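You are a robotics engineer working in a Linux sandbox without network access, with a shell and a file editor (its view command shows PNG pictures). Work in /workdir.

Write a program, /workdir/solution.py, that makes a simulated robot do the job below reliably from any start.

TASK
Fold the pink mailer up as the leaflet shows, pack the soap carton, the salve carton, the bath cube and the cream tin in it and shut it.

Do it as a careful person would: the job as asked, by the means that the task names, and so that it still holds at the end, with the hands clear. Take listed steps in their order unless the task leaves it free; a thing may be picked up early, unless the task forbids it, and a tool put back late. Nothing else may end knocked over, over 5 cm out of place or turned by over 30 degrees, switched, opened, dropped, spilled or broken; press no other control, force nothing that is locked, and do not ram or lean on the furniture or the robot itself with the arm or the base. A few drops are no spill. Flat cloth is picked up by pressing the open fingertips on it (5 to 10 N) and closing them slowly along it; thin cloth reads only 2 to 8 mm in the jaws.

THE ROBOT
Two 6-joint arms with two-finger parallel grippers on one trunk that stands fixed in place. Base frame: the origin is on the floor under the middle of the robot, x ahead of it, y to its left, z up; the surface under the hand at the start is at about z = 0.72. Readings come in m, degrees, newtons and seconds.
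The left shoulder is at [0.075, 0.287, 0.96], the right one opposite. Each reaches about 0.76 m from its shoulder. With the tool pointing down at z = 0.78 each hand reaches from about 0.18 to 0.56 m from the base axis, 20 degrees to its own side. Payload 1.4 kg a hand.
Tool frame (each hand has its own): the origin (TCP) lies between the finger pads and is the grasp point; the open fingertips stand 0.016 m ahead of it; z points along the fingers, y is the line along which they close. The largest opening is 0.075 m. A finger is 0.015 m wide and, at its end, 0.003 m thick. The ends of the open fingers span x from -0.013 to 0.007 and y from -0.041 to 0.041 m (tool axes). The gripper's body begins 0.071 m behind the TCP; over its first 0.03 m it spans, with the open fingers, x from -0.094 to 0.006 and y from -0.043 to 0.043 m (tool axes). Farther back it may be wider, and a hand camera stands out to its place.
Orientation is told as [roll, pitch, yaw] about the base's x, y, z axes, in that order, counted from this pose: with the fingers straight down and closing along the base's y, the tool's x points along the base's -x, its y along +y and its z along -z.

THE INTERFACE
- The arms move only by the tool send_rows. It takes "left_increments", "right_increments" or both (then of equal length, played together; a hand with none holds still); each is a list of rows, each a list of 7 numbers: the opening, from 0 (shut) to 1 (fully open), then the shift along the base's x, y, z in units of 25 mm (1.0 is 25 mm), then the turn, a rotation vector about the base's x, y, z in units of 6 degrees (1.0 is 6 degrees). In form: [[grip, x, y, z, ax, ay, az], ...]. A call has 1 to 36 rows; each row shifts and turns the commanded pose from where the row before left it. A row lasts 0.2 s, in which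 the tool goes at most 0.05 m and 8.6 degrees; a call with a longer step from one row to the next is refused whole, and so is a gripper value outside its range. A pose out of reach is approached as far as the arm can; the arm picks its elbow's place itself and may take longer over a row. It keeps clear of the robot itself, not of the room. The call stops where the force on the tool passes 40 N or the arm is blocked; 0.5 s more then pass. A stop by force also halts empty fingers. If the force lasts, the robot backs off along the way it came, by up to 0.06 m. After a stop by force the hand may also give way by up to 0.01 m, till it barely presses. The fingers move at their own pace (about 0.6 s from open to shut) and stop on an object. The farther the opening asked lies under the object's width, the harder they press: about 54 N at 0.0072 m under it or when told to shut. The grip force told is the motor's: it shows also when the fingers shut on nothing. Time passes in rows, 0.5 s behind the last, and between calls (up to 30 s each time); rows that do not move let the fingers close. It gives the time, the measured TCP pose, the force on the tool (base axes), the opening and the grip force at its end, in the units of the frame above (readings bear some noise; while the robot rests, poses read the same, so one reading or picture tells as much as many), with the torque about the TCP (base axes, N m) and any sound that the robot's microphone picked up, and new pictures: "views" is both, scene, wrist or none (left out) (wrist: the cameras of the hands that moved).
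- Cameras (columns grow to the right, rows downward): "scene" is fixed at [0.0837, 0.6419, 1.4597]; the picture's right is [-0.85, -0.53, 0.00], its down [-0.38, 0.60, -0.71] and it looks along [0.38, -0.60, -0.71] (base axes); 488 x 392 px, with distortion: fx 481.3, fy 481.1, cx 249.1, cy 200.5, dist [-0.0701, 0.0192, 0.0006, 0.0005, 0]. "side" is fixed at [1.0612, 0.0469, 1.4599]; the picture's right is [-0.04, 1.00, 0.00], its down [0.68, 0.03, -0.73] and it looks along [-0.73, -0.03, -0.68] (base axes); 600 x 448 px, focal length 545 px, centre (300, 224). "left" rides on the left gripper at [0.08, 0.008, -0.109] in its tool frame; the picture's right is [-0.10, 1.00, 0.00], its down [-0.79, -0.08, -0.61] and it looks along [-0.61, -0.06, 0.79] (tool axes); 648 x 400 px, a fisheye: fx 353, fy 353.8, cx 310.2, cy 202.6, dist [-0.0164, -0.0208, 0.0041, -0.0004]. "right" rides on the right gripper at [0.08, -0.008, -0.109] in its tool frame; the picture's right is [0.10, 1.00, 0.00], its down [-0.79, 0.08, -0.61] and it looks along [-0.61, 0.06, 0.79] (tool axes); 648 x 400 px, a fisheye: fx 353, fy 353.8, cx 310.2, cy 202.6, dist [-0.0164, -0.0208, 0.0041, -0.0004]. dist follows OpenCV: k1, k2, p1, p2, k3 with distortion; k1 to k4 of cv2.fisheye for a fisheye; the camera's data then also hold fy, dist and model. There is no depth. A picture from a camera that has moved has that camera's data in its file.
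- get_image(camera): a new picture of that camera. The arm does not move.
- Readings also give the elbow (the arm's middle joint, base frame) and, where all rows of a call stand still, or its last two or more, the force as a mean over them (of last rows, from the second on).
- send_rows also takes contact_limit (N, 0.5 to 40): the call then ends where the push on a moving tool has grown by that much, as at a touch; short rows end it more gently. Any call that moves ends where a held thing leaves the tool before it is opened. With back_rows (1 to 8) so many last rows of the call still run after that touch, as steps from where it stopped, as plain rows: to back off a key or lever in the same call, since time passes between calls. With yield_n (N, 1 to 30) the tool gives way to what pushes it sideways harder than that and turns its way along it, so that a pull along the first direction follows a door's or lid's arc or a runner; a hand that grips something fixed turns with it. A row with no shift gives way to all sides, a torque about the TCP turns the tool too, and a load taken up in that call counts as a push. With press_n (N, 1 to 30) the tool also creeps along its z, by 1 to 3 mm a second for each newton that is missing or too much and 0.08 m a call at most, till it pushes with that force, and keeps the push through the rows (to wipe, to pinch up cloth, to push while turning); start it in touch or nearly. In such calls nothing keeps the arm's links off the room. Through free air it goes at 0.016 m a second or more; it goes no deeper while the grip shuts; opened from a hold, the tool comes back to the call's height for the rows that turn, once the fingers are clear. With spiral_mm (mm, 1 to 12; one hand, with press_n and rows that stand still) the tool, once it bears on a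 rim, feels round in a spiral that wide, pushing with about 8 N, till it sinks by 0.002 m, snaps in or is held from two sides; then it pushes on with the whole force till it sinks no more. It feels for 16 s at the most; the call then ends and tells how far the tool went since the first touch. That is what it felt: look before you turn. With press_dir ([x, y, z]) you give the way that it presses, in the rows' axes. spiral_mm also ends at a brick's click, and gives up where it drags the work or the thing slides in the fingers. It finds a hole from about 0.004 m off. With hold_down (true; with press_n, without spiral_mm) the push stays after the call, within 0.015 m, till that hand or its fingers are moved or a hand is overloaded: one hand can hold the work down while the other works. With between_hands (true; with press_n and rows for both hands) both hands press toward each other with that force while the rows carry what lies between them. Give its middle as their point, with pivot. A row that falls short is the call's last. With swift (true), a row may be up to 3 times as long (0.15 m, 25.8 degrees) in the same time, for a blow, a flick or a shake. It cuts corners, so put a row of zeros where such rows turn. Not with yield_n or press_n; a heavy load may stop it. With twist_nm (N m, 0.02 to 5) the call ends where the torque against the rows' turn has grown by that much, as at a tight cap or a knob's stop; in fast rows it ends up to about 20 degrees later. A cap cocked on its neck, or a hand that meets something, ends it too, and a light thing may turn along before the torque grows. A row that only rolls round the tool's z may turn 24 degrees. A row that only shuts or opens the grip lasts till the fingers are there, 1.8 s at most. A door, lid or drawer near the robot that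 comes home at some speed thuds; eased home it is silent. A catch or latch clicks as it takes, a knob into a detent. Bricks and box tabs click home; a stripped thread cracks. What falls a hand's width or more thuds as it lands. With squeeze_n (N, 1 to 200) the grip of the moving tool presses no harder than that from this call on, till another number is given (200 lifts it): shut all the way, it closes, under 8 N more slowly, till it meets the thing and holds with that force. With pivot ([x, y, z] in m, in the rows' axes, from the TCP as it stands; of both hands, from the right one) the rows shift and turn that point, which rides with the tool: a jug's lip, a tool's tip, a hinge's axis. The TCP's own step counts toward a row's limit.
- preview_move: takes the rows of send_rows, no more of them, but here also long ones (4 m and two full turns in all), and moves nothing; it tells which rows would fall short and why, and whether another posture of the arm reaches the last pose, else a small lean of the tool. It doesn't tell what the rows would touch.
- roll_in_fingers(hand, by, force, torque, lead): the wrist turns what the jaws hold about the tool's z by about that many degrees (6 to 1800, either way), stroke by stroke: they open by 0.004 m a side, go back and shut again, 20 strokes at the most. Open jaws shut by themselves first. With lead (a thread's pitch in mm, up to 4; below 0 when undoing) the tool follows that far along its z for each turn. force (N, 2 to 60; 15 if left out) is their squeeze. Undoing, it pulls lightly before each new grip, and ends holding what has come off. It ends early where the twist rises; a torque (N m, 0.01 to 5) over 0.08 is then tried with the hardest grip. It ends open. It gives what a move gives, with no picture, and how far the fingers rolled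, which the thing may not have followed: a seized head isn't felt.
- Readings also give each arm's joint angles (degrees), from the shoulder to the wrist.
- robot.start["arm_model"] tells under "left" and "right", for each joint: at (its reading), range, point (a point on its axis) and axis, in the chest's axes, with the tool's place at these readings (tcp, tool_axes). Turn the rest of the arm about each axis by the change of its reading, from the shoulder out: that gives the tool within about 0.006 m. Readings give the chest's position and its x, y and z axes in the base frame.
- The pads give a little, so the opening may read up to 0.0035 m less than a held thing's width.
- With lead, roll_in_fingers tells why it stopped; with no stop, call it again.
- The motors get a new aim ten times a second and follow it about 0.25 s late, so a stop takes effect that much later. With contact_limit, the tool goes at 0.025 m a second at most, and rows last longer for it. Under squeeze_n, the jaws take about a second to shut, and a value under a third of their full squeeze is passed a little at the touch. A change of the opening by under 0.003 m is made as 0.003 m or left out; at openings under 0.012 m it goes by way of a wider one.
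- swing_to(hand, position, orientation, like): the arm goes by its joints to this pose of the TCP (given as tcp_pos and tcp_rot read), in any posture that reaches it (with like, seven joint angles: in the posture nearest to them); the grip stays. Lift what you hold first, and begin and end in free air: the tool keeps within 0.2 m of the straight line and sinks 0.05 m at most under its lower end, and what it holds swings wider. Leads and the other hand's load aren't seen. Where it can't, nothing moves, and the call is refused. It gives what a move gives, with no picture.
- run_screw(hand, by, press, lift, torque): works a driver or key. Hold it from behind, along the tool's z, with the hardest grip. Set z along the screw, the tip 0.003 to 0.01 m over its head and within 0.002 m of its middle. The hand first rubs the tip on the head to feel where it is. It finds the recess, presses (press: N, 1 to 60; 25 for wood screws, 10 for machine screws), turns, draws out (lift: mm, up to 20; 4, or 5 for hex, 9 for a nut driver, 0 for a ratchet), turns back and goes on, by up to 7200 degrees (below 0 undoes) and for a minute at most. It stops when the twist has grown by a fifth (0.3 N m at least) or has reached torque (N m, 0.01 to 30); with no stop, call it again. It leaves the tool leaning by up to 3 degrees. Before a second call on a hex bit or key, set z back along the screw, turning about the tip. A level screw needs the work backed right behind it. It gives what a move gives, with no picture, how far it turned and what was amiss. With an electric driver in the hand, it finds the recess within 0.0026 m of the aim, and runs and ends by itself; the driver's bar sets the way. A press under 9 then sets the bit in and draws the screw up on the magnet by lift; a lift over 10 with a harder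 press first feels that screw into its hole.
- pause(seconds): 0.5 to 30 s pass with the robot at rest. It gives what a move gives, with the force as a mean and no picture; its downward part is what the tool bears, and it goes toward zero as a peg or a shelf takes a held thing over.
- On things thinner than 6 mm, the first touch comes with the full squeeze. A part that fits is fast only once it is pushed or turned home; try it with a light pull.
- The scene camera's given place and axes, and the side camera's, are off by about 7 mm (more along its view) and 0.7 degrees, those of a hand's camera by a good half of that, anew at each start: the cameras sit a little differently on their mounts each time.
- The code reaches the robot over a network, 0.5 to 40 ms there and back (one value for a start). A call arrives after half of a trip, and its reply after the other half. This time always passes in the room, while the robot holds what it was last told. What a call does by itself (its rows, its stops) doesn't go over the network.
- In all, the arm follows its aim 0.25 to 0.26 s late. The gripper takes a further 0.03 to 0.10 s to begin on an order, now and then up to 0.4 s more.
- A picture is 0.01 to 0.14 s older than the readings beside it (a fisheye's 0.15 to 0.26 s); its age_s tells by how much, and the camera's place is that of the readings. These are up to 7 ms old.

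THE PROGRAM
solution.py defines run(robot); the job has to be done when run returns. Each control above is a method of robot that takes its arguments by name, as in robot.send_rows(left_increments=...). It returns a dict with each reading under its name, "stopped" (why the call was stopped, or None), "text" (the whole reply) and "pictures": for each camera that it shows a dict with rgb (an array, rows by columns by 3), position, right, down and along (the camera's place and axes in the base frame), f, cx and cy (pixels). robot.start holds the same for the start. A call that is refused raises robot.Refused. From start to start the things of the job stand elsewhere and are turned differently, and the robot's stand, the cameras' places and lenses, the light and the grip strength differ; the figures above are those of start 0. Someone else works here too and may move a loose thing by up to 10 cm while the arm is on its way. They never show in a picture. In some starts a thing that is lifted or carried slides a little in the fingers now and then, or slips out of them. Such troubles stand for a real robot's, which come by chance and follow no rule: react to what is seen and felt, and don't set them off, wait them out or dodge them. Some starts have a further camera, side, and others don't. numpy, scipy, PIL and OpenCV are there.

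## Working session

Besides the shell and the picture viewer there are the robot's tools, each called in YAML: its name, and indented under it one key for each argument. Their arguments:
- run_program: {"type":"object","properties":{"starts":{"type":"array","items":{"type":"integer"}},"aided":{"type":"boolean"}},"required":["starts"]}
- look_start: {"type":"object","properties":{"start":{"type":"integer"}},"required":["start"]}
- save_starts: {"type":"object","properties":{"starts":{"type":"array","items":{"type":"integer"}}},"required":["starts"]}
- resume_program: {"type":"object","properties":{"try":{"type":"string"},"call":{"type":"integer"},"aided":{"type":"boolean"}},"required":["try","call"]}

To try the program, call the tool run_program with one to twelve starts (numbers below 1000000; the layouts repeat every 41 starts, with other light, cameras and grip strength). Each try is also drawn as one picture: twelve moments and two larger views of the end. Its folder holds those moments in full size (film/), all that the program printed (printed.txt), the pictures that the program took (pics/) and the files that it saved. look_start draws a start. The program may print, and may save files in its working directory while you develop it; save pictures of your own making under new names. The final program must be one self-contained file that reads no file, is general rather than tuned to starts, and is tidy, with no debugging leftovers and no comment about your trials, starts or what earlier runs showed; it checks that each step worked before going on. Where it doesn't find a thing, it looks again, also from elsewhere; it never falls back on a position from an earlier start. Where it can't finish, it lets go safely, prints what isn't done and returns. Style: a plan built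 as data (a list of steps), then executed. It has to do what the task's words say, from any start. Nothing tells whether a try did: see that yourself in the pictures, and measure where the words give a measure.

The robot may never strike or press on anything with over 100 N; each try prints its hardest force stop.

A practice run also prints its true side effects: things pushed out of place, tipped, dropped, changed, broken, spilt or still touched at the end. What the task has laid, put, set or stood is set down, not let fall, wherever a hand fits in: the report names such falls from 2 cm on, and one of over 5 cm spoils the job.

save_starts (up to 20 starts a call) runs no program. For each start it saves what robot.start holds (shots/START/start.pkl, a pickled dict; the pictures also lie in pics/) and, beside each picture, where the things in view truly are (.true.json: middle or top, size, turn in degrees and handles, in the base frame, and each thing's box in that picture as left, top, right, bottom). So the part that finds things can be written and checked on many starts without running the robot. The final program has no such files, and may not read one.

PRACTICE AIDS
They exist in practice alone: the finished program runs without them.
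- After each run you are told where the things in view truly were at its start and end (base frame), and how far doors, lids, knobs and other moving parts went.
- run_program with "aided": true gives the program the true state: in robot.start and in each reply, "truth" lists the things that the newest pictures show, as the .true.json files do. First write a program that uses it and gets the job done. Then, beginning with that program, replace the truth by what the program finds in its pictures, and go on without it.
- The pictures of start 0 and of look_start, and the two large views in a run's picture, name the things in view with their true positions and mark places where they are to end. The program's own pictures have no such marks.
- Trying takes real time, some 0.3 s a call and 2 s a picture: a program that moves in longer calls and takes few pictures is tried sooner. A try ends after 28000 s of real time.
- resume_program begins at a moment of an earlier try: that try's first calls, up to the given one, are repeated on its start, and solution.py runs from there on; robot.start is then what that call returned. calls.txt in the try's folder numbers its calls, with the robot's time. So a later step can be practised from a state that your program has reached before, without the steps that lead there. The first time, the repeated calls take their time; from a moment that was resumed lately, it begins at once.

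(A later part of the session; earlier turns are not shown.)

```bash
cd /workdir/dev; cat body.py job.py
```

```text
from kin import *
from scipy.spatial import cKDTree
from scipy.spatial.distance import cdist

# ---------------------------------------------------------------- moving the hands
# Poses are those of the point between the fingers' ends, with the tool's axes, in
# the world: the base's frame, raised to the table.

HANDS = ('left', 'right')
TABLE = frame(origin=(0, 0, 720))
TIPS = frame(origin=(0, 0, 15.5))
OPEN = 75.0
TRUNK = np.array([155.0, 131.0])
STIFFNESS = np.array([78.0, 78.0, 78.0, 10.0, 10.0, 10.0])
FRICTION = np.array([0.25, 0.76, 0.28, 0.15, 0.34, 0.35])


FINGER = np.array([(0, -6, 6, 2.5), (15, -19, 7, 5), (35, -37, 8, 10), (50, -53, 9, 17), (63, -84, 10, 28)], float)


class Trouble(Exception):
    """A step did not go as planned."""


def block(*spans, step=14.0):
    """Points on the faces of a box."""
    axes = [np.linspace(a, b, math.ceil((b - a) / step) + 1) for a, b in spans]
    grid = np.stack(np.meshgrid(*axes), -1).reshape(-1, 3)
    return grid[np.any([(grid[:, i] == a) | (grid[:, i] == b) for i, (a, b) in enumerate(spans)], 0)]


def finger_points(opening):
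    points = []
    for depth in (0, 7, 15, 25, 35, 43, 50, 57, 63):
        low, high, thick = (np.interp(depth, FINGER[:, 0], FINGER[:, i]) for i in (1, 2, 3))
        for x in np.linspace(low, high, 3 + depth // 15):
            points += [(x, s * (opening / 2 + y), -depth) for s in (1, -1) for y in (0, thick)]
    return np.array(points)


@functools.lru_cache(maxsize=None)
def hand_shape(opening, side):
    """Balls (x, y, z, radius) that stand for the gripper, in the frame of its tips."""
    wide = max(30 + opening / 2, 66 - opening / 2)
    points = np.concatenate([finger_points(opening), block((-94, 10), (-wide, wide), (-88, -68), step=20),
                             block((-94, 6), (-43, 43), (-102, -88), step=20)])
    balls = [(-44, 0, -depth, 31) for depth in (120, 140, 160, 185)] + [(-80, 0, -112, 18), (86, -8 * side, -138, 19)]
    balls += [(x, -8 * side, -138, 7) for x in range(-10, 70, 10)]
    return np.concatenate([np.c_[points, np.zeros(len(points))], balls])


def gap(first, second):
    return (cdist(first[:, :3], second[:, :3]) - first[:, 3:] - second[:, 3]).min()


def trunk_gap(shape):
    """What is left of the room that the robot keeps between an arm and its own trunk."""
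    beyond = shape[:, [0, 2]] - TRUNK
    return (np.linalg.norm(np.maximum(beyond, 0), axis=1) + np.minimum(beyond.max(1), 0) - shape[:, 3]).min() - 12


class Hand:
    """One arm with what is known of its errors, and what it was last told."""

    def __init__(self, name, start):
        self.name = name
        self.side = 1 if name == 'right' else -1
        self.arm = Arm(start['arm_model'][name], np.array(start['chest position']))
        self.mount = inverse(tool_pose(start, name) @ TIPS) @ camera_pose(start['pictures'][name])
        self.way = np.zeros(6)
        self.force = np.zeros(6)
        self.set_errors(np.zeros(18))
        self.read(start)
        self.aim = tool_pose(start, name)
        self.goal, self.opening = self.pose, min(OPEN, self.width)
        self.wanted = self.joints

    def set_errors(self, errors):
        """Offsets of the joints, of the camera on the hand and of the arm's foot: six numbers each."""
        self.errors = errors
        self.offsets = errors[:6] * [0, 1, 1, 1, 1, 1]
        foot = frame(origin=self.arm.points[0])
        self.base = inverse(TABLE) @ foot @ nudge(errors[12:]) @ inverse(foot)
        self.camera = self.mount @ nudge(errors[6:12])

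    def read(self, reply):
        self.joints = self.arm.joints(tool_pose(reply, self.name))
        self.width = 1000 * reply[self.name + '_grip_width']
        self.felt = np.array(reply[self.name + '_contact_force'])

    def pose_at(self, joints):
        return self.base @ self.arm.chain(joints + self.offsets)[0] @ TIPS

    @property
    def pose(self):
        return self.pose_at(self.joints)

    def joints_for(self, pose):
        joints = self.arm.joints(inverse(self.base) @ pose @ inverse(TIPS))
        return None if joints is None else joints - self.offsets

    def margin(self, pose):
        return self.arm.margin(self.joints_for(pose))

    def shape(self, pose, opening):
        """Balls that stand for the hand and its arm, in the world."""
        hand = hand_shape(2 * round(float(opening) / 2), self.side)
        tool, points, axes = self.arm.chain(self.joints_for(pose) + self.offsets)
        _, shoulder, elbow, wrist, yoke, _ = carry(self.base, points)
        centre = carry(self.base @ tool, self.arm.centre)
        links = [np.c_[np.linspace(shoulder, elbow, 8), np.full(8, 36)], np.c_[np.linspace(elbow, wrist, 9), np.full(9, 36)],
                 [(*wrist, 45), (*(centre + 65 * unit(yoke - centre)), 37), (*(wrist + centre) / 2, 36)]]
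        return np.concatenate([np.c_[carry(pose, hand[:, :3]), hand[:, 3]], *links])

    def levers(self, joints):
        """The joints' torques for a unit push of the tips along, and a unit twist about, each of the world's axes."""
        tool, points, axes = self.arm.chain(joints)
        return np.c_[np.cross(axes, (tool @ TIPS)[:3, 3] - points) / 1000, axes]

    def lacking(self):
        """The further push at the tips that would make up for the joints' lag."""
        give = np.degrees(self.levers(self.joints)[:, :3] / STIFFNESS[:, None])
        return np.linalg.solve(give.T @ give + 0.004 * np.eye(3), give.T @ (self.wanted - self.joints))

    def rows_to(self, pose, opening, force):
        """Rows that bring the tips to a pose and push there, led ahead by the joints' friction and give."""
        joints = self.joints_for(pose)
        self.way = np.clip(self.way + (joints - self.wanted) / 0.03, -1, 1)
        lead = FRICTION * self.way + np.degrees(self.levers(joints) @ force / STIFFNESS)
        aim = self.arm.chain(joints + lead)[0]
        step = np.r_[(aim - self.aim)[:3, 3] / 25, turn_of(aim[:3, :3] @ self.aim[:3, :3].T) / 6]
        self.aim, self.wanted, self.goal, self.opening, self.force = aim, joints, pose, opening, force
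        return [min(1.0, max(0.0, opening / OPEN)), *step]


class Body:
    """Both hands."""

    clicks = 0

    def __init__(self, robot):
        self.robot = robot
        self.hands = {name: Hand(name, robot.start) for name in HANDS}
        self.left, self.right = self.hands.values()
        self.reply = robot.start

    def lay_out(self, paths, speed):
        """Cuts paths of (pose, opening, force) into steps of one row, the same number for each hand."""
        steps = {hand: [(hand.goal, hand.opening, hand.force)] for hand in paths}
        for index in range(max(map(len, paths.values()))):
            legs, count = {}, 1
            for hand, path in paths.items():
                begin = steps[hand][-1]
                point = path[index] if index < len(path) else begin
                point = point if isinstance(point, tuple) else (point,)
                end = tuple(old if new is None else np.asarray(new, float)
                            for old, new in zip(begin, point + (None, None)))
                far = np.linalg.norm((end[0] - begin[0])[:3, 3]) / speed
                round_ = np.linalg.norm(turn_of(end[0][:3, :3] @ begin[0][:3, :3].T)) / min(8.0, 2 + speed / 4)
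                count = max(count, math.ceil(max(far, round_, np.linalg.norm((end[2] - begin[2]) * [1, 1, 1, 5, 5, 5]) / 4)))
                legs[hand] = begin, end
            for hand, (begin, end) in legs.items():
                for share in np.arange(1, count + 1) / count:
                    steps[hand].append((blend(begin[0], end[0], share), begin[1] + share * (end[1] - begin[1]),
                                        begin[2] + share * (end[2] - begin[2])))
        return {hand: list_[1:] for hand, list_ in steps.items()}

    def check(self, steps):
        """Raises where a hand would not reach, or the arms would meet."""
        for hand, list_ in steps.items():
            for pose, opening, _ in list_:
                if hand.margin(pose) < 1 or trunk_gap(hand.shape(pose, opening)) < 0:
                    raise Trouble(f'the {hand.name} hand cannot reach {pose[:3, 3].round()}')
        shapes = {hand: hand.shape(hand.goal, hand.opening) for hand in self.hands.values()}
        least = min(8.0, gap(*shapes.values()) - 1)
        for index in range(len(next(iter(steps.values())))):
            shapes.update({hand: hand.shape(*list_[index][:2]) for hand, list_ in steps.items()})
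            if gap(*shapes.values()) < least:
                raise Trouble('the arms would meet')

    def move(self, paths, speed=30.0, wait=0, views='none', **options):
        steps = self.lay_out(paths, speed)
        self.check(steps)
        rows = {hand: [] for hand in steps}
        for index in range(len(next(iter(steps.values())))):
            new = {hand: hand.rows_to(*list_[index]) for hand, list_ in steps.items()}
            parts = math.ceil(max(max(np.linalg.norm(row[1:4]) / 1.95, np.linalg.norm(row[4:]) / 1.4, 1e-9)
                                  for row in new.values()))
            for hand, row in new.items():
                rows[hand] += [[float(row[0]), *(float(v) / parts for v in row[1:])]] * parts
        for list_ in rows.values():
            list_ += [[list_[-1][0], 0, 0, 0, 0, 0, 0]] * wait
        total = len(next(iter(rows.values())))
        for first in range(0, total, 36):
            calls = {hand.name + '_increments': list_[first:first + 36] for hand, list_ in rows.items()}
            reply = self.robot.send_rows(views=views if first + 36 >= total else 'none', **calls, **options)
            self.take(reply)
            if reply['stopped'] or any('out of reach' in key for key in reply):
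                for hand in rows:
                    hand.aim, hand.goal, hand.wanted = tool_pose(reply, hand.name), hand.pose, hand.joints
                    hand.force = np.zeros(6)
                raise Trouble(f'a move was stopped: {reply["stopped"]}')
        return reply

    def route(self, hand, poses):
        """Poses along a way through these, on which the joints turn evenly; None where one is out of reach."""
        if min(map(hand.margin, poses)) < 1:
            return None
        way = []
        for a, b in zip(poses, poses[1:]):
            first, last = hand.joints_for(a), hand.joints_for(b)
            count = math.ceil(max(np.linalg.norm((b - a)[:3, 3]) / 30, np.abs(last - first).max() / 6, 1e-9))
            way += [hand.pose_at(first + share * (last - first)) for share in np.arange(1, count + 1) / count] + [b]
        return way

    def room(self, hand, pose, opening, things):
        """How far the hand and its arm keep from the things, the table, the trunk and the other arm."""
        shape = hand.shape(pose, opening)
        other = self.left if hand is self.right else self.right
        near = things.query(shape[:, :3], distance_upper_bound=100)[0]
        return min((near - shape[:, 3]).min(), (shape[:, 2] - shape[:, 3]).min(), trunk_gap(shape),
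                   gap(shape, other.shape(other.goal, other.opening)) - 6)

    def find_way(self, hand, pose, opening, points):
        """A clear way to a pose: straight, over the top, or round by poses drawn at random."""
        def raised(base, height, aside=0):
            return frame(base[:3, :3], [base[0, 3], base[1, 3] - hand.side * aside, max(height, base[2, 3])])

        def detours():
            yield []
            for aside in (0, 60, 120):
                for height in (70, 110, 150, 200):
                    yield [raised(here, height, aside), raised(pose, height, aside)]
            for _ in range(150):
                yield [frame(turn(draw.normal(0, 12, 3)) @ end[:3, :3], end[:3, 3] + draw.normal([-30, -40 * hand.side, 60], 45))
                       for end in (here, pose)]

        if hand.margin(pose) < 1:
            raise Trouble(f'the {hand.name} hand cannot reach {pose[:3, 3].round()}')
        here, things, draw = hand.goal, cKDTree(points), np.random.default_rng(0)
        ends = [(end, self.room(hand, end, opening, things) - 1.5) for end in (here, pose)]
        for between in detours():
            way = self.route(hand, [here, *between, pose])
            if way and all(self.room(hand, step, opening, things) >= min(
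                    18, *(room + np.linalg.norm((step - end)[:3, 3]) / 8 for end, room in ends))
                    for step in way[len(way) // 2::4] + way):
                return way
        raise Trouble(f'no clear way for the {hand.name} hand to {pose[:3, 3].round()}')

    def take(self, reply):
        self.reply = reply
        self.clicks += str(reply.get('heard')).count('click')
        for hand in self.hands.values():
            hand.read(reply)
from calib import *

# ---------------------------------------------------------------- the job's state, and looking at it


def tilted(yaw=0, out=0, back=0):
    """A hand that points down with its camera toward -y, turned by yaw, its top then leant toward +x and +y."""
    return turn([-back, out, 0]) @ turn(Z * (90 + yaw)) @ DOWN


def at(point, rotation, tip=(0, 0, 0)):
    """The hand's pose that brings one of its own points to a point."""
    return frame(rotation, np.asarray(point, float) - rotation @ np.asarray(tip, float))


def moved(pose, x=0, y=0, z=0):
    return frame(origin=(x, y, z)) @ pose


def drawn_back(pose, by):
    return pose @ frame(origin=-by * Z)


def load(*force):
    """A waypoint that only changes the push."""
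    return None, None, force


def jaws(opening):
    """A waypoint that only changes the opening."""
    return None, opening


LID_ROOM = block((-150, 150), (-170, 200), (0, 215), step=25)


class Job:
    """The robot, and what it knows of the things on the table."""

    def __init__(self, robot):
        self.robot, self.body = robot, Body(robot)
        self.fixed = {name: inverse(TABLE) @ camera_pose(picture)
                      for name, picture in robot.start['pictures'].items() if name not in HANDS}
        self.calibrated = False
        self.mailer, self.items, self.packed = None, {}, set()
        self.near, self.far, self.right, self.left = 100.0, 900.0, -650.0, 650.0
        self.keep_free = np.zeros((0, 2))
        self.watching = {}

    def require(self, condition, complaint):
        if not condition:
            raise Trouble(complaint)

    def move(self, paths, **options):
        for hand in paths:
            self.watching.pop(hand.name, None)
        return self.body.move(paths, **options)

    def pause(self, seconds):
        self.body.take(self.robot.pause(seconds=seconds))

    def obstacles(self, but=None):
        wall = block((self.far, self.far), (self.right, self.left), (0, 300), step=20)
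        things = [self.mailer, *(item for name, item in self.items.items() if name != but)]
        return np.concatenate([wall + np.outer(wall[:, 2], X) / 5, *(thing.points for thing in things)])

    def travel(self, hand, pose, opening, speed=40.0, wait=0, but=None, held=None):
        way = self.body.find_way(hand, pose, held or opening, self.obstacles(but))
        self.move({hand: [(step, opening, np.zeros(6)) for step in way]}, speed=speed, wait=wait)

    def view(self, camera, picture=None):
        picture = picture or self.robot.get_image(camera=camera)['pictures'][camera]
        hand = self.body.hands.get(camera)
        balls = np.concatenate([arm.shape(arm.pose, arm.width) for arm in self.body.hands.values() if arm is not hand])
        balls = balls[(balls[:, 3] > 0) | (np.arange(len(balls)) % 5 == 0)]
        if hand:
            doubt = np.array([1.2, 0.3]) * (1 + np.linalg.norm(hand.force[:3]) / 4) if self.calibrated else (30, 5)
            return View(picture, hand.pose @ hand.camera, doubt, balls, hand)
        return View(picture, self.fixed[camera], (0.7, 0.1) if self.calibrated else (7, 0.7), balls)

    def views(self, hands):
        return [self.view(camera) for camera in (*(hand.name for hand in hands), *self.fixed)]

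    def watch_pose(self, hand):
        """A pose beside the mailer, clear of its lid's swing, from which the hand's camera sees much of it."""
        picture, centre = self.robot.start['pictures'][hand.name], self.mailer.pose[:3, 3]
        options = []
        for heading, far, height, lean in itertools.product((55, 70, 85, 100), (200, 240), (130, 170), (15, 25, 35)):
            swing = turn(Z * hand.side * heading)
            pose = frame(swing @ turn(-Y * lean) @ DOWN, centre + swing @ [-far, 0, height])
            if hand.margin(pose) > 8:
                column, row = project(picture, pose @ hand.camera, self.mailer.points[::10]).T
                options.append((np.mean((row > 0) & (row < 200) & (column > 0) & (column < 648)) - far / 2000, pose))
        things = cKDTree(np.r_[self.obstacles(), carry(self.mailer.pose, LID_ROOM)])
        for _, pose in sorted(options, key=lambda option: -option[0]):
            if self.body.room(hand, pose, 0, things) > 22:
                return pose
        raise Trouble(f'there is no place for the {hand.name} hand to watch from')

    def stand_back(self, *hands):
        """Brings the hands to where they watch the mailer."""
        for hand in hands:
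            then = self.watching.get(hand.name)
            if then is None or offset(then, self.mailer.pose, 200) > 20:
                self.travel(hand, self.watch_pose(hand), 0, wait=1)
                self.watching[hand.name] = self.mailer.pose

    def look(self, hands, loose=()):
        """Finds the mailer anew, with these creases taken as unknown. Gives how far it was off, and the views."""
        views, before = self.views(hands), self.mailer
        found = follow(before, views, loose)[0]
        right, wrong = agreement(found, views)
        creeping = [crease for crease in ('front', 'back', 'lid') if before.angles[crease] > 8]
        self.mailer = before.changed(found.pose, {crease: found.angles[crease] for crease in (*loose, *creeping)})
        self.require(right > 4 * wrong + 2000, 'the mailer is not seen well')
        return offset(found.pose, before.pose), views

    def survey(self, loose=()):
        hands = list(self.body.hands.values())
        self.stand_back(*hands)
        return self.look(hands, loose)[1]

    def on_mat(self, margin=0):
        x, y = GROUND[..., 0], GROUND[..., 1]
        return (x > self.near + margin) & (x < self.far - margin) & (y > self.right + margin) & (y < self.left - margin)

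    def find_items(self, views, names):
        """Looks for these items all over the table; gives the names of those that do not show."""
        found = {name: find_item(Thing(name, FORMS[name], np.eye(4)), views, self.on_mat(-30)) for name in names}
        self.items.update({name: item for name, item in found.items() if item})
        return [name for name, item in found.items() if not item]

    def seek_items(self, names):
        """Looks for these items from above either side of the table till all are found."""
        missing = self.find_items(self.views([]), names)
        for aside, ahead in ((300, 330), (420, 400), (220, 400), (380, 280)):
            for hand in self.body.hands.values() if missing else ():
                with contextlib.suppress(Trouble):
                    self.travel(hand, frame(turn(-Y * 20) @ DOWN, (ahead, -hand.side * aside, 150)), OPEN, wait=1)
                    missing = self.find_items([self.view(hand.name)], missing)
        self.require(not missing, f'the {" and the ".join(missing)} cannot be found')

    def calibration_poses(self, hand, draw):
        """Poses of many kinds from which the hand's camera sees a good part of the flat blank."""
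        picture, centre = self.robot.start['pictures'][hand.name], self.mailer.pose[:3, 3]
        things = cKDTree(self.obstacles())
        for _ in range(4000):
            rotation = turn([hand.side * draw.uniform(-15, 55), draw.uniform(-35, 15), 0]) @ turn(
                Z * hand.side * draw.uniform(-70, 110)) @ DOWN
            pose = frame(rotation, centre + draw.uniform([-120, -50, 65], [100, 200, 170]) * [1, -hand.side, 1])
            if hand.margin(pose) > 8 and pose[0, 3] < centre[0] + 100:
                column, row = project(picture, pose @ hand.camera, carry(self.mailer.pose, BLANK.rim)).T
                seen = (row > 0) & (row < 240) & (column > 0) & (column < 648)
                if seen.mean() > 0.5 and np.ptp(BLANK.rim[seen, 0]) > 300 and self.body.room(hand, pose, OPEN, things) > 55:
                    yield pose

    def get_bearings(self):
        """Finds the blank, works out the errors of arms and cameras from pictures of it, and maps the table."""
        hands, stiff = list(self.body.hands.values()), np.r_[30, 30, 10, np.full(len(BLANK.creases), 0.01)]
        self.calibrated = False
        views = self.views(hands)
        self.mailer = fit(search(Thing('mailer', BLANK, np.eye(4)), views, range(-180, 180, 5)), views, stiff, WIDE)[0]
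        self.far = self.mailer.pose[0, 3] + 290
        shots, draw = [], np.random.default_rng(0)

        def note(view, camera):
            located = locate_camera(view, self.mailer)
            if located:
                shots.append((camera, view, view.hand.joints if view.hand else view.pose, *located))

        for view, camera in zip(views, (*HANDS, *self.fixed)):
            note(view, camera)
        for hand, other in (hands, hands[::-1]):
            self.stand_back(other)
            for pose in itertools.islice(self.calibration_poses(hand, draw), 22):
                if sum(shot[0] == hand.name for shot in shots) < 11:
                    with contextlib.suppress(Trouble):
                        self.travel(hand, pose, OPEN, wait=1)
                        note(self.view(hand.name), hand.name)
        self.stand_back(*hands)
        for camera in (*HANDS, *self.fixed):
            note(self.view(camera), camera)
        self.require(all(sum(shot[0] == name for shot in shots) > 5 for name in HANDS), 'the blank is not seen well')
        motion, miss = calibrate(hands, [(view.hand, *rest) for _, view, *rest in shots])
        for hand in hands:
            hand.goal = hand.pose_at(hand.wanted)
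        self.mailer = self.mailer.changed(motion @ self.mailer.pose)
        self.require(miss < 1.2, 'the pictures of the blank do not agree')
        located = {}
        for camera, view, _, pose, _ in shots:
            view.pose, view.doubt = motion @ pose, (1.2, 0.3)
            located[camera] = view.pose
        self.fixed = {camera: located[camera] for camera in self.fixed if camera in located}
        self.calibrated = True
        views = [shot[1] for shot in shots]
        self.near, self.far, self.right, self.left = map_table(views, self.mailer)
        missing = self.find_items(views, GOODS)
        if missing:
            self.seek_items(missing)

    def let_go(self):
        """Takes all push off, opens the fingers a little and draws the hands back from whatever they touch."""
        for hand in self.body.hands.values():
            if hand.name not in self.watching:
                opening = min(OPEN, hand.width + 16)
                with contextlib.suppress(Trouble):
                    self.move({hand: [(hand.pose, None, np.zeros(6)), jaws(opening)]}, wait=2, squeeze_n=200)
                for pose in (moved(drawn_back(hand.goal, 55), z=10), moved(hand.goal, z=55), drawn_back(hand.goal, 30)):
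                    with contextlib.suppress(Trouble):
                        self.move({hand: [pose]}, speed=10, wait=1)
                        break


class Side:
    """One hand at its side of the mailer. Poses are given as for the right side and are mirrored for the left."""

    def __init__(self, job, name):
        self.job, self.name, self.hand = job, name, job.body.hands[name]
        self.mirror, self.mirror_tool = np.diag([self.hand.side, 1, 1, 1]), np.diag([1, self.hand.side, 1, 1])

    @property
    def other(self):
        return Side(self.job, HANDS[self.name == 'left'])

    @property
    def axes(self):
        return (self.job.mailer.pose @ self.mirror)[:3, :3]

    @property
    def here(self):
        return self.mirror @ inverse(self.job.mailer.pose) @ self.hand.goal @ self.mirror_tool

    def world(self, pose):
        return self.job.mailer.pose @ self.mirror @ pose @ self.mirror_tool

    def crease(self, name):
        return name if name in BLANK.creases else f'{self.name} {name}'

    def angle(self, name):
        return self.job.mailer.angles[self.crease(name)]

    def expect(self, angles):
        self.job.mailer = self.job.mailer.changed(angles={self.crease(name): angle for name, angle in angles.items()})

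    def go(self, *waypoints, **options):
        """Moves through waypoints: poses, or (pose, opening, push) with None for what stays."""
        path = []
        for point in waypoints:
            pose, opening, force = ((point if isinstance(point, tuple) else (point,)) + (None, None))[:3]
            if force is not None:
                force = (np.r_[force, np.zeros(6)][:6].reshape(2, 3) @ self.axes.T * [[1], [self.hand.side]]).ravel()
            path.append((None if pose is None else self.world(pose), opening, force))
        return self.job.move({self.hand: path}, **options)

    def approach(self, pose, opening, confirm=False):
        """Travels to a pose by a clear way. With confirm it then makes sure that the mailer is still in its place."""
        self.job.travel(self.hand, self.world(pose), opening, wait=int(confirm))
        if confirm:
            before = self.job.mailer
            self.job.require(self.job.look([self.hand])[0] < 12, 'the mailer has moved')
            self.job.mailer = self.job.mailer.changed(blend(before.pose, self.job.mailer.pose, 0.5))

    def track(self, poses, most=9.0, within=5.0):
        """Goes from pose to pose and pushes as much harder as it takes to get there."""
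        force = self.axes.T @ self.hand.force[:3]
        for pose in poses:
            for _ in range(3):
                self.go((pose, None, force), speed=7)
                force = force + 0.9 * self.axes.T @ self.hand.lacking()
                force *= min(1, most / (np.linalg.norm(force) + 1e-9))
                if np.linalg.norm((self.hand.pose - self.hand.goal)[:3, 3]) < within:
                    break


def thinned(points):
    return 10.0 * np.unique(np.round(points / 10), axis=0)


class Rehearsal(Job):
    """A stand-in for the job that only notes, in the mailer's frame, the poses that actions take and the room they need."""

    def __init__(self, job):
        self.__dict__.update(job.__dict__)
        self.body = copy.copy(job.body)
        self.body.hands = {name: copy.copy(hand) for name, hand in job.body.hands.items()}
        self.poses, self.room = [], np.zeros((0, 3))

    def move(self, paths, **options):
        room = [self.room, carry(inverse(self.mailer.pose), self.mailer.points)]
        for hand, path in paths.items():
            for pose, opening, _ in path:
                hand.width = hand.opening = hand.opening if opening is None else opening
                if pose is not None:
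                    hand.goal, local = pose, inverse(self.mailer.pose) @ pose
                    self.poses.append((hand, local, hand.opening))
                    balls = hand_shape(2 * round(hand.opening / 2), hand.side)
                    room += [carry(local, balls[:, :3]) + np.outer(balls[:, 3], way) for way in (X, -X, Y, -Y, -Z)]
        self.room = thinned(np.concatenate(room))
        return {}

    def travel(self, hand, pose, opening, **options):
        self.move({hand: [(pose, opening, None)]})

    def look(self, hands, loose=()):
        return 0, []

    def skip(self, *_):
        pass

    require = stand_back = survey = pause = skip

    def slack(self, stance, floor=0.0):
        """What is to spare, roughly in degrees, with the mailer at that pose; the count ends once it is under floor."""
        room = carry(stance, self.room)
        least = min((stance[0, 3] - self.near + 20) / 3, (self.far - (room[:, 0] - room[:, 2] / 5).max()) / 3)
        for index, (hand, local, opening) in enumerate(self.poses):
            pose = stance @ local
            least = min(least, hand.margin(pose), (pose[0, 3] - self.near + 42) / 3 if pose[2, 3] < 12 else 99)
            if least >= floor and pose[0, 3] < 420:
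                least = min(least, trunk_gap(hand.shape(pose, opening)) / 1.5)
            if least < floor:
                self.poses.insert(0, self.poses.pop(index))
                break
        return least

    def footprint(self, stance):
        return carry(stance, self.room[self.room[:, 2] < 40])[:, :2]
```

```bash
cd /workdir/dev; cat plan.py harness.py dry.py
```

```text
from folds import *

# ---------------------------------------------------------------- the goods
# For each: its width between the fingers, the turn after which it is the same again, its
# place in the mailer, how far before its middle it is taken and the hand's lean.

Packing = collections.namedtuple('Packing', 'width period x y ahead lean')
PACKING = {
    'soap carton': Packing(42, 180, -43, 4, 4, 28),
    'salve carton': Packing(22, 180, -1, 4, 4, 28),
    'bath cube': Packing(36, 90, 39, 23, 5, 37),
    'cream tin': Packing(44, 15, 42, -19, -2, 22),
}


def grasp(name):
    """The hand's pose in the frame of an item that lies as it will in the mailer."""
    return at((0, -PACKING[name].ahead, 7.5), tilted(0, 0, -PACKING[name].lean))


def radius(name):
    return math.hypot(*SIZES[name][:2]) / 2


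def best_grasp(job, hand, item):
    """The slack and the pose of the best way for this hand to take the item."""
    things, opening = cKDTree(job.obstacles(but=item.name)), PACKING[item.name].width + 16
    options = []
    for angle in range(90, 450, PACKING[item.name].period):
        pose = item.pose @ on_table(0, 0, angle) @ grasp(item.name)
        slack = min(hand.margin(pose), hand.margin(moved(pose, z=45)), 30)
        if slack > 0:
            shape = hand.shape(pose, opening)
            slack = min(slack, trunk_gap(shape) / 1.5, 3 * (things.query(shape[:, :3])[0] - shape[:, 3]).min())
        options.append((slack, pose))
    return max(options, key=lambda option: option[0])


def pick_up(job, hand, name):
    """Goes over the item, looks again where it is and takes it."""
    width = PACKING[name].width
    for _ in range(4):
        before = job.items[name]
        job.travel(hand, moved(best_grasp(job, hand, before)[1], z=45), width + 16, wait=1)
        views = job.views([hand])
        found = (find_item(before, views[:1], near(before.pose[:3, 3], 20))
                 or find_item(before, views, near(before.pose[:3, 3], 140) & job.on_mat(-40)))
        if not found:
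            job.seek_items([name])
            continue
        job.items[name] = found
        slack, pose = best_grasp(job, hand, found)
        if offset(hand.goal, moved(pose, z=45), 30) < 14:
            job.require(slack > 1, f'the {name} cannot be taken where it lies')
            job.move({hand: [moved(pose, z=28), pose]}, speed=8, wait=1)
            job.move({hand: [(moved(pose, z=-0.2), 0)]}, wait=5, squeeze_n=9)
            job.require(abs(hand.width - width + 1) < 4.5, f'the {name} is not in the fingers')
            return
    raise Trouble(f'the {name} is not where it was seen')


def put_down(job, hand, name, pose):
    job.move({hand: [(moved(pose, z=6), None, None), (pose, None, np.r_[-Z, 0, 0, 0])]}, speed=6, wait=1)
    job.move({hand: [(moved(pose, z=0.2), PACKING[name].width + 4, np.zeros(6))]}, wait=2, squeeze_n=200)
    job.move({hand: [(moved(pose, z=25), None, None)]}, speed=10)


def in_the_way(job, points):
    spots = cKDTree(points)
    return [name for name, item in job.items.items()
            if name not in job.packed and spots.query(item.pose[:2, 3])[0] < radius(name) + 12]


def set_aside(job, name, points):
    """Slides an item, just clear of the table, to the nearest spot where it will not be in the way."""
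    hand = job.body.left if job.items[name].pose[1, 3] > job.mailer.pose[1, 3] else job.body.right
    item, taken = job.items[name], cKDTree(np.r_[points, job.keep_free])
    others = np.array([other.pose[:2, 3] for other in job.items.values() if other is not item])
    spots = GROUND[::3, ::3][job.on_mat(radius(name))[::3, ::3]]
    spots = spots[(taken.query(spots)[0] > radius(name) + 22) & (cdist(spots, others).min(1) > 90)]
    spots = spots[np.argsort(np.linalg.norm(spots - item.pose[:2, 3], axis=1))]

    def placed(spot, by):
        return item.changed(on_table(*spot, yaw_of(item.pose) + by))

    goals = (placed(spot, by) for spot in spots[:300] for by in (0, 30, -30))
    goal = next((goal for goal in goals if hand.margin(goal.pose @ inverse(item.pose) @ best_grasp(job, hand, item)[1]) > 10
                 and best_grasp(job, hand, goal)[0] > 10), None)
    job.require(goal, f'there is no room to set the {name} aside')
    pick_up(job, hand, name)
    begin, end = hand.goal, goal.pose @ inverse(job.items[name].pose) @ hand.goal
    height = 8 if cdist(np.linspace(begin[:2, 3], end[:2, 3], 20), others).min() > 75 else 30
    job.move({hand: [moved(begin, z=height), moved(end, z=height)]}, speed=12)
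    job.items[name] = goal
    put_down(job, hand, name, end)
    job.move({hand: [moved(end, z=45)]})


def make_room(job, points):
    """Sets aside what lies among these points, beginning with what is easiest to take."""
    for name in sorted(in_the_way(job, points), key=lambda name: -max(
            best_grasp(job, hand, job.items[name])[0] for hand in job.body.hands.values())):
        set_aside(job, name, points)


def pack(side, name):
    """Takes an item from the table and sets it down at its place in the mailer."""
    job, hand, packing = side.job, side.hand, PACKING[name]
    place = on_table(packing.x, packing.y, 0, CARD)
    above = moved(place @ grasp(name), y=-12, z=68)
    if isinstance(job, Rehearsal):
        job.move({hand: [(job.mailer.pose @ pose, packing.width, None) for pose in (above, place @ grasp(name))]})
        return
    job.stand_back(side.other.hand)
    pick_up(job, hand, name)
    job.move({hand: [moved(hand.goal, z=32)]}, speed=10)
    job.travel(hand, job.mailer.pose @ above, 0, speed=25, wait=1, but=name, held=packing.width)
    job.require(hand.width > packing.width - 6, f'the {name} has slipped out')
    job.look([hand])
    job.move({hand: [job.mailer.pose @ above, job.mailer.pose @ moved(place @ grasp(name), z=25)]}, speed=8)
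    put_down(job, hand, name, job.mailer.pose @ place @ grasp(name))
    job.move({hand: [(job.mailer.pose @ above, packing.width + 4)]}, speed=12, wait=1)
    job.items[name] = job.items[name].changed(job.mailer.pose @ place @ on_table(0, 0, 90))
    job.packed.add(name)


# ---------------------------------------------------------------- placing the mailer


def handles(side, poses):
    """Poses, best first, in which the hand can lead the mailer through these poses of its own."""
    job, hand = side.job, side.hand
    if side.angle('outer') > 70:
        return [at((95, -12, 39), tilted(0, 0, -28))]
    spots = [(65, 0), (65, 30)]
    spots += [(135, 0), (135, -25), (135, 25)] if side.angle('outer') < 8 else []
    spots += [(65, 150), (110, 170)] if side.angle('back') < 8 else []
    card, options = cKDTree(job.mailer.points), []
    balls = hand_shape(0, hand.side)
    far = np.linalg.norm(balls[:, :3], axis=1)
    for (x, y), yaw, out, back in itertools.product(spots, (-90, -60, -30, 0, 30, 60, 90), (0, 18), (0, -15, -30)):
        local = at((x, y, 3), tilted(yaw, out, back))
        along = [pose @ inverse(job.mailer.pose) @ side.world(local) for pose in poses]
        slack = min(20, *map(hand.margin, along), *(pose[0, 3] - job.near + 32 for pose in along))
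        if slack > 3:
            clear = (card.query(carry(along[0], balls[:, :3]))[0] - 1.5 - balls[:, 3]) / np.clip(far / 80, 0.25, 1)
            slack = min(slack, clear[far > 14].min(), *(trunk_gap(hand.shape(pose, 0)) - 10 for pose in along))
        if slack > 3:
            options.append((slack + x / 15 - abs(y) / 50, local))
    return [local for _, local in sorted(options, key=lambda option: -option[0])]


def lead(job, goal):
    """Moves the hands that bear on the mailer as if they took it along to the goal, with the pull that this needs."""
    paths, begin = {}, job.mailer.pose
    for hand in job.body.hands.values():
        way = [blend(begin, goal, part) @ inverse(begin) @ hand.goal for part in np.linspace(0, 1, 7)]
        pulls = [np.r_[(b - a)[:2, 3] * 2.6 / max(0.7, np.linalg.norm((b - a)[:2, 3])), -7, 0, 0, 0] for a, b in zip(way, way[1:])]
        paths[hand] = [(None, None, pulls[0])] + [(pose, None, pull) for pose, pull in zip(way[1:], pulls)]
    job.move(paths, speed=9, wait=1)
    job.mailer = job.mailer.changed(blend(begin, goal, 0.9))


def drag(job, stance):
    """Leads the mailer with both hands to the stance, or as far toward it as they can."""
    sides, begin = [Side(job, name) for name in HANDS], job.mailer.pose

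    def apart(pair):
        return all(gap(*(side.hand.shape(pose @ inverse(begin) @ side.world(local), 0)
                         for side, local in zip(sides, pair))) > 20 for pose in poses)

    for share in (1, 0.6, 0.3):
        goal = blend(begin, stance, share)
        poses = [blend(begin, goal, part) for part in (0, 0.55, 1.1)]
        pair = next(filter(apart, itertools.product(*(handles(side, poses)[:12] for side in sides))), None)
        if pair:
            break
    job.require(pair, 'the mailer cannot be moved to where it is needed')
    for side, local in zip(sides, pair):
        if side.angle('outer') > 70:
            clasp(side)
        else:
            side.approach(moved(local, z=28), 0, confirm=side is sides[1])
    down = np.r_[-7 * Z, 0, 0, 0]
    job.move({side.hand: [side.world(local), (None, None, down)] for side, local in zip(sides, pair)}, speed=9)
    with contextlib.suppress(Trouble):
        for _ in range(4):
            lead(job, goal)
            job.look([side.hand for side in sides])
            if offset(job.mailer.pose, goal) < 5:
                break
    job.move({side.hand: [(moved(side.hand.goal, *(side.hand.pose - side.hand.goal)[:2, 3]), None, down)] for side in sides})
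    for side in sides:
        (unclasp if side.angle('outer') > 70 else lift_off)(side)


def swept(mailer, stance):
    flat = carry(inverse(mailer.pose), mailer.points[mailer.points[:, 2] < 40])
    return np.concatenate([carry(blend(mailer.pose, stance, part), thinned(flat))[:, :2] for part in np.linspace(0, 1, 9)])


def rehearse(job, steps):
    rehearsal = Rehearsal(job)
    for step in steps:
        step.action(Side(rehearsal, step.side), *step.arguments)
    return rehearsal


def choose_stance(job, rehearsal):
    """The worth and the pose of the best place for the mailer: easy to reach, near, and with few items in the way."""
    best, here = (-99, None), job.mailer.pose
    for spread in ((120, 140, 48), (20, 24, 6), (8, 8, 2)):
        middle = best[1] or (390, 0, -90)
        for place in itertools.product(*(np.linspace(m - s, m + s, 9 if best[1] is None else 5) for m, s in zip(middle, spread))):
            cost = np.linalg.norm(place[:2] - here[:2, 3]) / 120 + abs(wrap(place[2] - yaw_of(here))) / 30
            worth = min(12, rehearsal.slack(on_table(*place), max(-12, best[0] + cost))) - cost
            if worth > best[0]:
                best = max(best, (worth - 0.8 * len(in_the_way(job, rehearsal.footprint(on_table(*place)))), place))
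    return best[0], on_table(*best[1])


def take_stance(job, rehearsal, stance, wanted):
    """Moves the mailer to the stance unless what was rehearsed can be done where it is, and clears the room for that."""
    wanted = min(wanted, rehearsal.slack(stance) - 2)
    for less in (0, 1, 2, 3):
        if rehearsal.slack(job.mailer.pose) >= max(1.5, wanted - less):
            break
        make_room(job, swept(job.mailer, stance))
        drag(job, stance)
        job.survey()
    job.require(rehearsal.slack(job.mailer.pose) > 1, 'the mailer does not lie where the hands can work on it')
    make_room(job, rehearsal.footprint(job.mailer.pose))


# ---------------------------------------------------------------- the plan

Step = collections.namedtuple('Step', 'title side action arguments bends')
Stage = collections.namedtuple('Stage', 'stance steps')
ATTEMPTS = 4


def stage_options(job):
    """The stages of the job in their order, each as the ways to do it; a way is a list of steps."""
    def wall(name):
        return [[Step(f'raise the {name} wall', side, raise_wall, (name,),
                      {name: (52, 110), f'{side} {name} ear': (-60, 130), f'{side} wing': (-90, 180)})] for side in HANDS]

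    def hand_for(name):
        return 'left' if job.items[name].pose[1, 3] > job.mailer.pose[1, 3] else 'right'

    tray = [Step(f'fold the {side} ears in', side, fold_ears, (),
                 {f'{side} back ear': (40, 180), f'{side} front ear': (40, 180)}) for side in HANDS]
    tray += [Step(f'lift the end of the {side} side', side, start_side_wall, (), {f'{side} inner': (6, 60)}) for side in HANDS]
    tray += [Step(f'fold the {side} side wall', side, fold_side, (),
                  {f'{side} outer': (78, 110), f'{side} inner': (60, 130)}) for side in HANDS[::-1]]
    goods = [Step(f'pack the {name}', hand_for(name), pack, (name,), {}) for name in GOODS]
    lid = [Step('shut the lid', 'right', shut_lid, (), {'lid': (84, 100)})]
    return [wall('back'), wall('front'), [tray + goods + lid]]


def make_plan(job):
    """Chooses for each stage the way to do it and the mailer's place."""
    plan, state = [], Rehearsal(job)
    for ways in stage_options(job):
        rehearsals = [rehearse(state, steps) for steps in ways]
        (_, stance), steps, rehearsal = max(zip((choose_stance(state, each) for each in rehearsals), ways, rehearsals),
                                            key=lambda option: option[0][0])
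        job.keep_free = np.r_[job.keep_free, swept(state.mailer, stance), rehearsal.footprint(stance)]
        state.mailer = rehearsal.mailer.changed(stance)
        plan.append(Stage(stance, steps))
    return plan


def carry_out(job, stage, step):
    """Does a step and looks whether it worked, again and again if need be."""
    for _ in range(ATTEMPTS):
        try:
            first = step is stage.steps[0]
            take_stance(job, rehearse(job, stage.steps if first else [step]), stage.stance, 7 if first else 3)
            step.action(Side(job, step.side), *step.arguments)
            job.survey(list(step.bends))
            for crease, (low, high) in step.bends.items():
                job.require(low <= job.mailer.angles[crease] <= high,
                            f'the {crease} is at {job.mailer.angles[crease]:.0f} degrees')
            return
        except (Trouble, job.robot.Refused) as trouble:
            print(f'{step.title}: {trouble}')
            job.let_go()
            with contextlib.suppress(Trouble):
                job.survey(list(step.bends))
    raise Trouble(f'could not {step.title}')


def prepare(job):
    """Finds the things and makes the plan, as a list of (stage, step)."""
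    for _ in range(ATTEMPTS):
        try:
            job.get_bearings()
            return [(stage, step) for stage in make_plan(job) for step in stage.steps]
        except (Trouble, job.robot.Refused) as trouble:
            print(f'look round: {trouble}')
            job.let_go()
    raise Trouble('could not find the mailer and the goods')


def run(robot):
    job, left = Job(robot), None
    try:
        left = prepare(job)
        while left:
            carry_out(job, *left[0])
            left.pop(0)
    except Trouble as trouble:
        job.let_go()
        print(f'Stopped: {trouble}. Not done: {", ".join(step.title for _, step in left) if left else "anything"}.')
# development harness: logs, saves states, resumes
import plan as P, job as J
from plan import *
import pickle,time,os,traceback,sys
np.set_printoptions(precision=1,suppress=True,linewidth=190)
def tname(k):
    k=k[12:];return k.replace('wall top','top').replace('lid wing','wing').replace(' flap','').replace(' wall','')
def short(k): return ''.join(w[0].upper() for w in k.split()[:-1])+k.split()[-1]
G=np.eye(4)
def tpose(t): return G@on_table(t['centre'][0]*1000,t['centre'][1]*1000,t['yaw'])
def diff(a,b): return np.r_[(a-b)[:2,3],wrap(yaw_of(a)-yaw_of(b),90)]
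def xy(a): return np.r_[a[:2,3],yaw_of(a)].round()
class Spy:
    def __init__(s,robot,n=0,drop=()):
        s.robot,s.n,s.truth,s.fresh,s.Refused,s.drop=robot,n,{},{},robot.Refused,drop
        s.start=dict(robot.start);s.start['pictures']={k:v for k,v in robot.start.get('pictures',{}).items() if k not in drop}
        s.t=robot.start.get('t',0);s.note(robot.start);s.log=[];s.job=None;s.pics=0
    def note(s,r):
        s.t=r.get('t',s.t)
        for t in r.get('truth') or []: s.truth[t['name']]=t;s.fresh[t['name']]=s.n
    peek=0;shown={}
    def send_rows(s,**k):
        call=s.__getattr__('send_rows');keys=[x for x in k if x.endswith('_increments')];n=len(k[keys[0]])
        where=[x.name for x in traceback.extract_stack()]
        if not s.peek or 'travel' in where or not any(w in where[-7:] for w in s.within): return call(**k)
        heard=None
        for a in range(0,n,s.peek):
            r=call(**dict(k,**{x:k[x][a:a+s.peek] for x in keys}));heard=r.get('heard') or heard
            o=f"    {s.n} {s.log[-1]['where'].split('/')[-1]} {min(n,a+s.peek)}/{n}"
            [s.get_image(camera=c) for c in s.cam.split()];m=s.truth.get('pink mailer');M=s.job.mailer.pose
            for x in keys:
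                h=copy.copy(s.job.body.hands[x.split('_')[0]]);h.read(r);mi=np.diag([h.side,1,1,1])
                o+=f" {h.name[0]} {(mi@inverse(M)@h.pose)[:3,3]} w {h.width:.1f}"+(f" N {r[h.name+'_grasp_force']:.0f}" if r[h.name+'_grasp_force']>2 else '')
            if m:
                D=inverse(M)@tpose(m);D=np.r_[D[:2,3],yaw_of(D)]
                if np.abs(D-s.shown.get('box',0)).max()>1.5: o+=f' BOX {D.round()}';s.shown['box']=D
                if m['tilt']>1: o+=f" tilt {m['tilt']}"
            ch={c:v for c,v in s.angles().items() if abs(v-s.shown.get(c,0))>=2};s.shown.update(ch)
            print(o,*[f'{short(c)} {v:.0f}' for c,v in ch.items()])
            if r['stopped']: break
        return dict(r,heard=heard) if heard else r
    def __getattr__(s,name):
        def call(**k):
            r=getattr(s.robot,name)(**k);s.n+=1;s.note(r);s.pics+=len(r.get('pictures',{}))
            f=[x for x in traceback.extract_stack() if x.filename.endswith(('folds.py','plan.py'))]
            where='/'.join(f'{x.name}:{x.lineno}' for x in f[-2:])
            s.log.append(dict({a:b for a,b in r.items() if a not in('pictures','text')},n=s.n,call=name,where=where,args=k,
                M=s.job.mailer and s.job.mailer.pose,goal={h.name:(h.goal,h.force,h.aim,h.wanted,h.way,h.opening) for h in s.job.body.hands.values()},A=s.job.mailer and s.job.mailer.angles))
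            for x in r:
                if not x.startswith(('left','right','chest')) and x not in ('t','text','truth','pictures') and r[x]: print(f'   !! {s.n} {where} {x}: {r[x]}')
            return r
        return call
    def show(s,tag,side,names,cams='scene side left right'):
        [s.get_image(camera=c) for c in cams.split() if c in s.start['pictures']];job=s.job;F={tname(k):s.n-v for k,v in s.fresh.items()};A=s.angles()
        m=s.truth['pink mailer'];D=inverse(job.mailer.pose)@tpose(m)
        print('   ',s.n,tag,*[f'{short(k)} {A[k]}'+('' if F[k]<len(cams.split()) else '?') for k in map(side.crease,names)],'w',round(side.hand.width,1),round(job.body.reply[side.name+'_grasp_force']),(side.mirror@inverse(job.mailer.pose)@side.hand.pose)[:3,3],'box',xy(D),m['tilt'])
    def angles(s): return {tname(k):t['now'] for k,t in s.truth.items() if 'now' in t}
def pack_view(v):
    p=dict(v.picture);p['rgb']=cv2.imencode('.png',p['rgb'])[1].tobytes();return dict(picture=p,pose=v.pose,doubt=v.doubt,balls=v.balls,hand=v.hand and v.hand.name)
def unpack_view(d):
    p=dict(d['picture']);p['rgb']=cv2.imdecode(np.frombuffer(p['rgb'],np.uint8),1);return View(p,d['pose'],d['doubt'],d['balls'],d['hand'])
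def lite(t): return t and (t.name,t.pose,t.angles)
def heavy(t): return t and Thing(t[0],FORMS.get(t[0],BLANK),t[1],t[2])
def state_of(job):
    d=dict(job.__dict__);d.pop('robot');b=copy.copy(job.body);b.robot=None;b.reply=None;d['body']=b
    d['mailer']=lite(job.mailer);d['items']={k:lite(v) for k,v in job.items.items()};return d
def job_of(d,robot):
    job=Job.__new__(Job);job.__dict__.update(d);job.robot=job.body.robot=robot
    job.mailer=heavy(d['mailer']);job.items={k:heavy(v) for k,v in d['items'].items()};return job
def instrument(spy):
    os.makedirs('looks',exist_ok=True);last={}
    init=View.__init__
    def vinit(s,picture,pose,doubt,balls=(),hand=None): init(s,picture,pose,doubt,balls,hand);s.balls=balls
    View.__init__=vinit
    views0=Job.views;seen={}
    def views(s,hands): seen['v']=views0(s,hands);return seen['v']
    Job.views=views
    look0=Job.look
    def look(s,hands,loose=(),*a,**k):
        before=s.mailer;t0=time.process_time()
        try: return look0(s,hands,loose,*a,**k)
        finally:
            A=spy.angles();m=spy.truth.get('pink mailer')
            pickle.dump(dict(views=[pack_view(v) for v in seen['v']],before=lite(before),after=lite(s.mailer),loose=loose,truth=spy.truth,G=G),open(f'looks/{spy.n:04d}.pkl','wb'))
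            o=f'  {spy.n} look {"".join(h.name[0] for h in hands)} at {xy(s.mailer.pose)} moved {diff(s.mailer.pose,before.pose)}'
            if m: o+=f' ERR {diff(s.mailer.pose,tpose(m))}'+(f' tilt {m["tilt"]}' if m['tilt']>1 else '')
            o+=''.join(f' {short(c)} {s.mailer.angles[c]:.0f}'+(f'({A[c]:.0f})' if c in A else '') for c in loose)
            ch={c:a for c,a in A.items() if abs(a-last.get(c,0))>=5 and c not in loose};last.update(ch);last.update({c:A[c] for c in loose if c in A})
            if ch: o+=' |'+''.join(f' {short(c)} {a:.0f}~{s.mailer.angles[c]:.0f}' for c,a in ch.items())
            print(o)
    Job.look=look
    def loud(name):
        f=getattr(P,name)
        def g(job,*a,**k):
            print(f'  {spy.n} {name}',*[xy(x) if np.shape(x)==(4,4) else getattr(x,'name',x) for x in a if np.ndim(x)==0 or np.shape(x)==(4,4)])
            try: return f(job,*a,**k)
            finally:
                if name=='pick_up':
                    t=spy.truth.get(a[1]);print('    item',xy(job.items[a[1]].pose),t and diff(job.items[a[1]].pose,tpose(t)),'w',round(a[0].width,1))
        setattr(P,name,g)
    for n in ('drag','set_aside','pick_up'): loud(n)
def session(resume=None,stop=None,drop=(),hook=None,peek=0,within=(),cam='side',attempts=None):
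    """resume=(run folder prefix, step index); stop=last step index"""
    def run(robot):
        import glob
        t0=time.time();index=0;plan=None;real=sys.stdout;sys.stdout=open('out.txt','w',buffering=1)
        if resume:
            S=pickle.load(open(f'/workdir/runs/{resume[0]}/state_{resume[1]:02d}.pkl','rb'))
            spy=Spy(robot,S['n'],drop);spy.truth=S['truth'];G[:]=S.get('G',G);job=job_of(S['job'],spy);index=resume[1]
            spy.start['pictures']=S['lenses'];spy.job=job;instrument(spy)
            plan=rebuild(job,S['plan'])
        else:
            spy=Spy(robot,0,drop);job=Job(spy);spy.job=job;instrument(spy)
        spy.peek,spy.within,spy.cam=peek,within,cam
        if attempts: P.ATTEMPTS=attempts
        try:
            if not resume:
                plan=prepare(job);m=spy.truth.get('pink mailer')
                print('bearings',spy.n,round(spy.t),xy(job.mailer.pose),m and diff(job.mailer.pose,tpose(m)),'table',job.near,job.far,job.right,job.left,list(job.fixed))
                if m: G[:]=job.mailer.pose@inverse(tpose(m))
                print('  items',*[f'{xy(i.pose)}'+(f'{diff(i.pose,tpose(spy.truth[k]))}' if k in spy.truth else '') for k,i in job.items.items()])
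                print('  plan',*[f'{xy(st.stance)} {st.steps[0].side}' for st,sp in plan if sp is st.steps[0]])
            if hook: return hook(job,plan,spy)
            while index<len(plan) and (stop is None or index<=stop):
                save(job,spy,plan,index)
                print(f'[{index}] call {spy.n} t {spy.t:.0f} real {time.time()-t0:.0f}: {plan[index][1].title} ({plan[index][1].side})')
                carry_out(job,*plan[index]);index+=1
            save(job,spy,plan,index)
        except Trouble as e: print('STOPPED',e);job.let_go()
        except Exception: traceback.print_exc(file=sys.stdout)
        finally:
            pickle.dump(spy.log,open('log.pkl','wb'));print(f'end [{index}] call {spy.n} t {spy.t:.0f} real {time.time()-t0:.0f} cpu {time.process_time():.0f} pics {spy.pics}')
            sys.stdout=real;print(*[l for l in open('out.txt') if not l.startswith((' ','[','bear'))][-6:],sep='')
    return run
def save(job,spy,plan,index):
    lenses={k:{a:b for a,b in p.items() if a!='rgb'} for k,p in spy.start['pictures'].items()}
    pickle.dump(dict(job=state_of(job),n=spy.n,G=G,truth=spy.truth,lenses=lenses,plan=[(st.stance,sp.title,sp.side) for st,sp in plan]),open(f'state_{index:02d}.pkl','wb'))
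def rebuild(job,saved):
    out=[];k=0
    for ways in stage_options(job):
        steps=next((w for w in ways if w[0].side==saved[k][2]),ways[0]);st=Stage(saved[k][0],steps);out+=[(st,s) for s in steps];k+=len(steps)
    return out
# offline run with a perfect robot and no vision
import harness as H
from harness import *
import glob,json,body as Bd
def truth_of(s):
    T={}
    for f in glob.glob(f'/workdir/shots/{s}/pics/*.true.json'):
        for t in json.load(open(f))['things']: T[t['name']]=t
    return T
class Fake:
    class Refused(Exception): pass
    def __init__(s,start): s.start=start;s.t=0;s.n=0;s.pics=0
    def send_rows(s,**k):
        s.t+=0.5+0.2*len(k.get('left_increments') or k['right_increments']);s.n+=1;return dict(stopped=None,heard='click')
    def pause(s,seconds): s.t+=seconds
def take(s,r):
    s.clicks+=1
    for h in s.hands.values(): h.joints=h.wanted;h.width=h.opening
Body.take=take
def views(s,hands): s.robot.pics+=len(hands)+2;return []
Job.views=views
def look(s,hands,loose=(),*a,**k): s.views(hands);return 0,[]
Job.look=look
req=Job.require
def require(s,c,m):
    if not any(w in m for w in ('fingers','close','folded','slipped','come up','click','degrees')): req(s,c,m)
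Job.require=require
P.find_item=lambda item,*a:item
def start(s):
    d=pickle.load(open(f'/workdir/shots/{s}/start.pkl','rb'));T=truth_of(s);job=Job(Fake(d))
    job.mailer=Thing('mailer',BLANK,tpose(T['pink mailer']));job.calibrated=True
    job.items={k:Thing(k,FORMS[k],tpose(T[k])) for k in GOODS}
    views=[View(p,inverse(TABLE)@camera_pose(p),(1,1)) for k,p in d['pictures'].items() if k in('scene','side')]
    near,far,job.right,job.left=map_table(views,job.mailer);job.near=round(near/50)*50.;job.far=job.near+430
    return job
def dry(s,verbose=False):
    t0=time.time();job=start(s);out=[];m0=xy(job.mailer.pose)
    keep={}
    for n in ('drag','set_aside'):
        keep[n]=getattr(P,n)
        setattr(P,n,(lambda n:lambda job,*a:(out.append('D' if n=='drag' else 'A'+a[0][:2]),keep[n](job,*a))[1])(n))
    P.ATTEMPTS=1;P.print=lambda *a:out.append('!!'+str(a[0]))
    try:
        job.stand_back(*job.body.hands.values())
        plan=[(st,sp) for st in make_plan(job) for sp in st.steps]
        out+=[f'{xy(st.stance)}{st.steps[0].side[0]}' for st,sp in plan if sp is st.steps[0]]
        for i,(st,sp) in enumerate(plan):
            out.append(str(i));carry_out(job,st,sp)
    except Trouble as e: out.append('STOP '+str(e))
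    except Exception: out.append(traceback.format_exc())
    for n in keep: setattr(P,n,keep[n])
    print(s,m0,job.near,*out,f'| t {job.robot.t:.0f} n {job.robot.n} p {job.robot.pics} cpu {time.time()-t0:.0f}',flush=True)
    return job
if __name__=='__main__':
    for s in sys.argv[1:]: dry(int(s))
```

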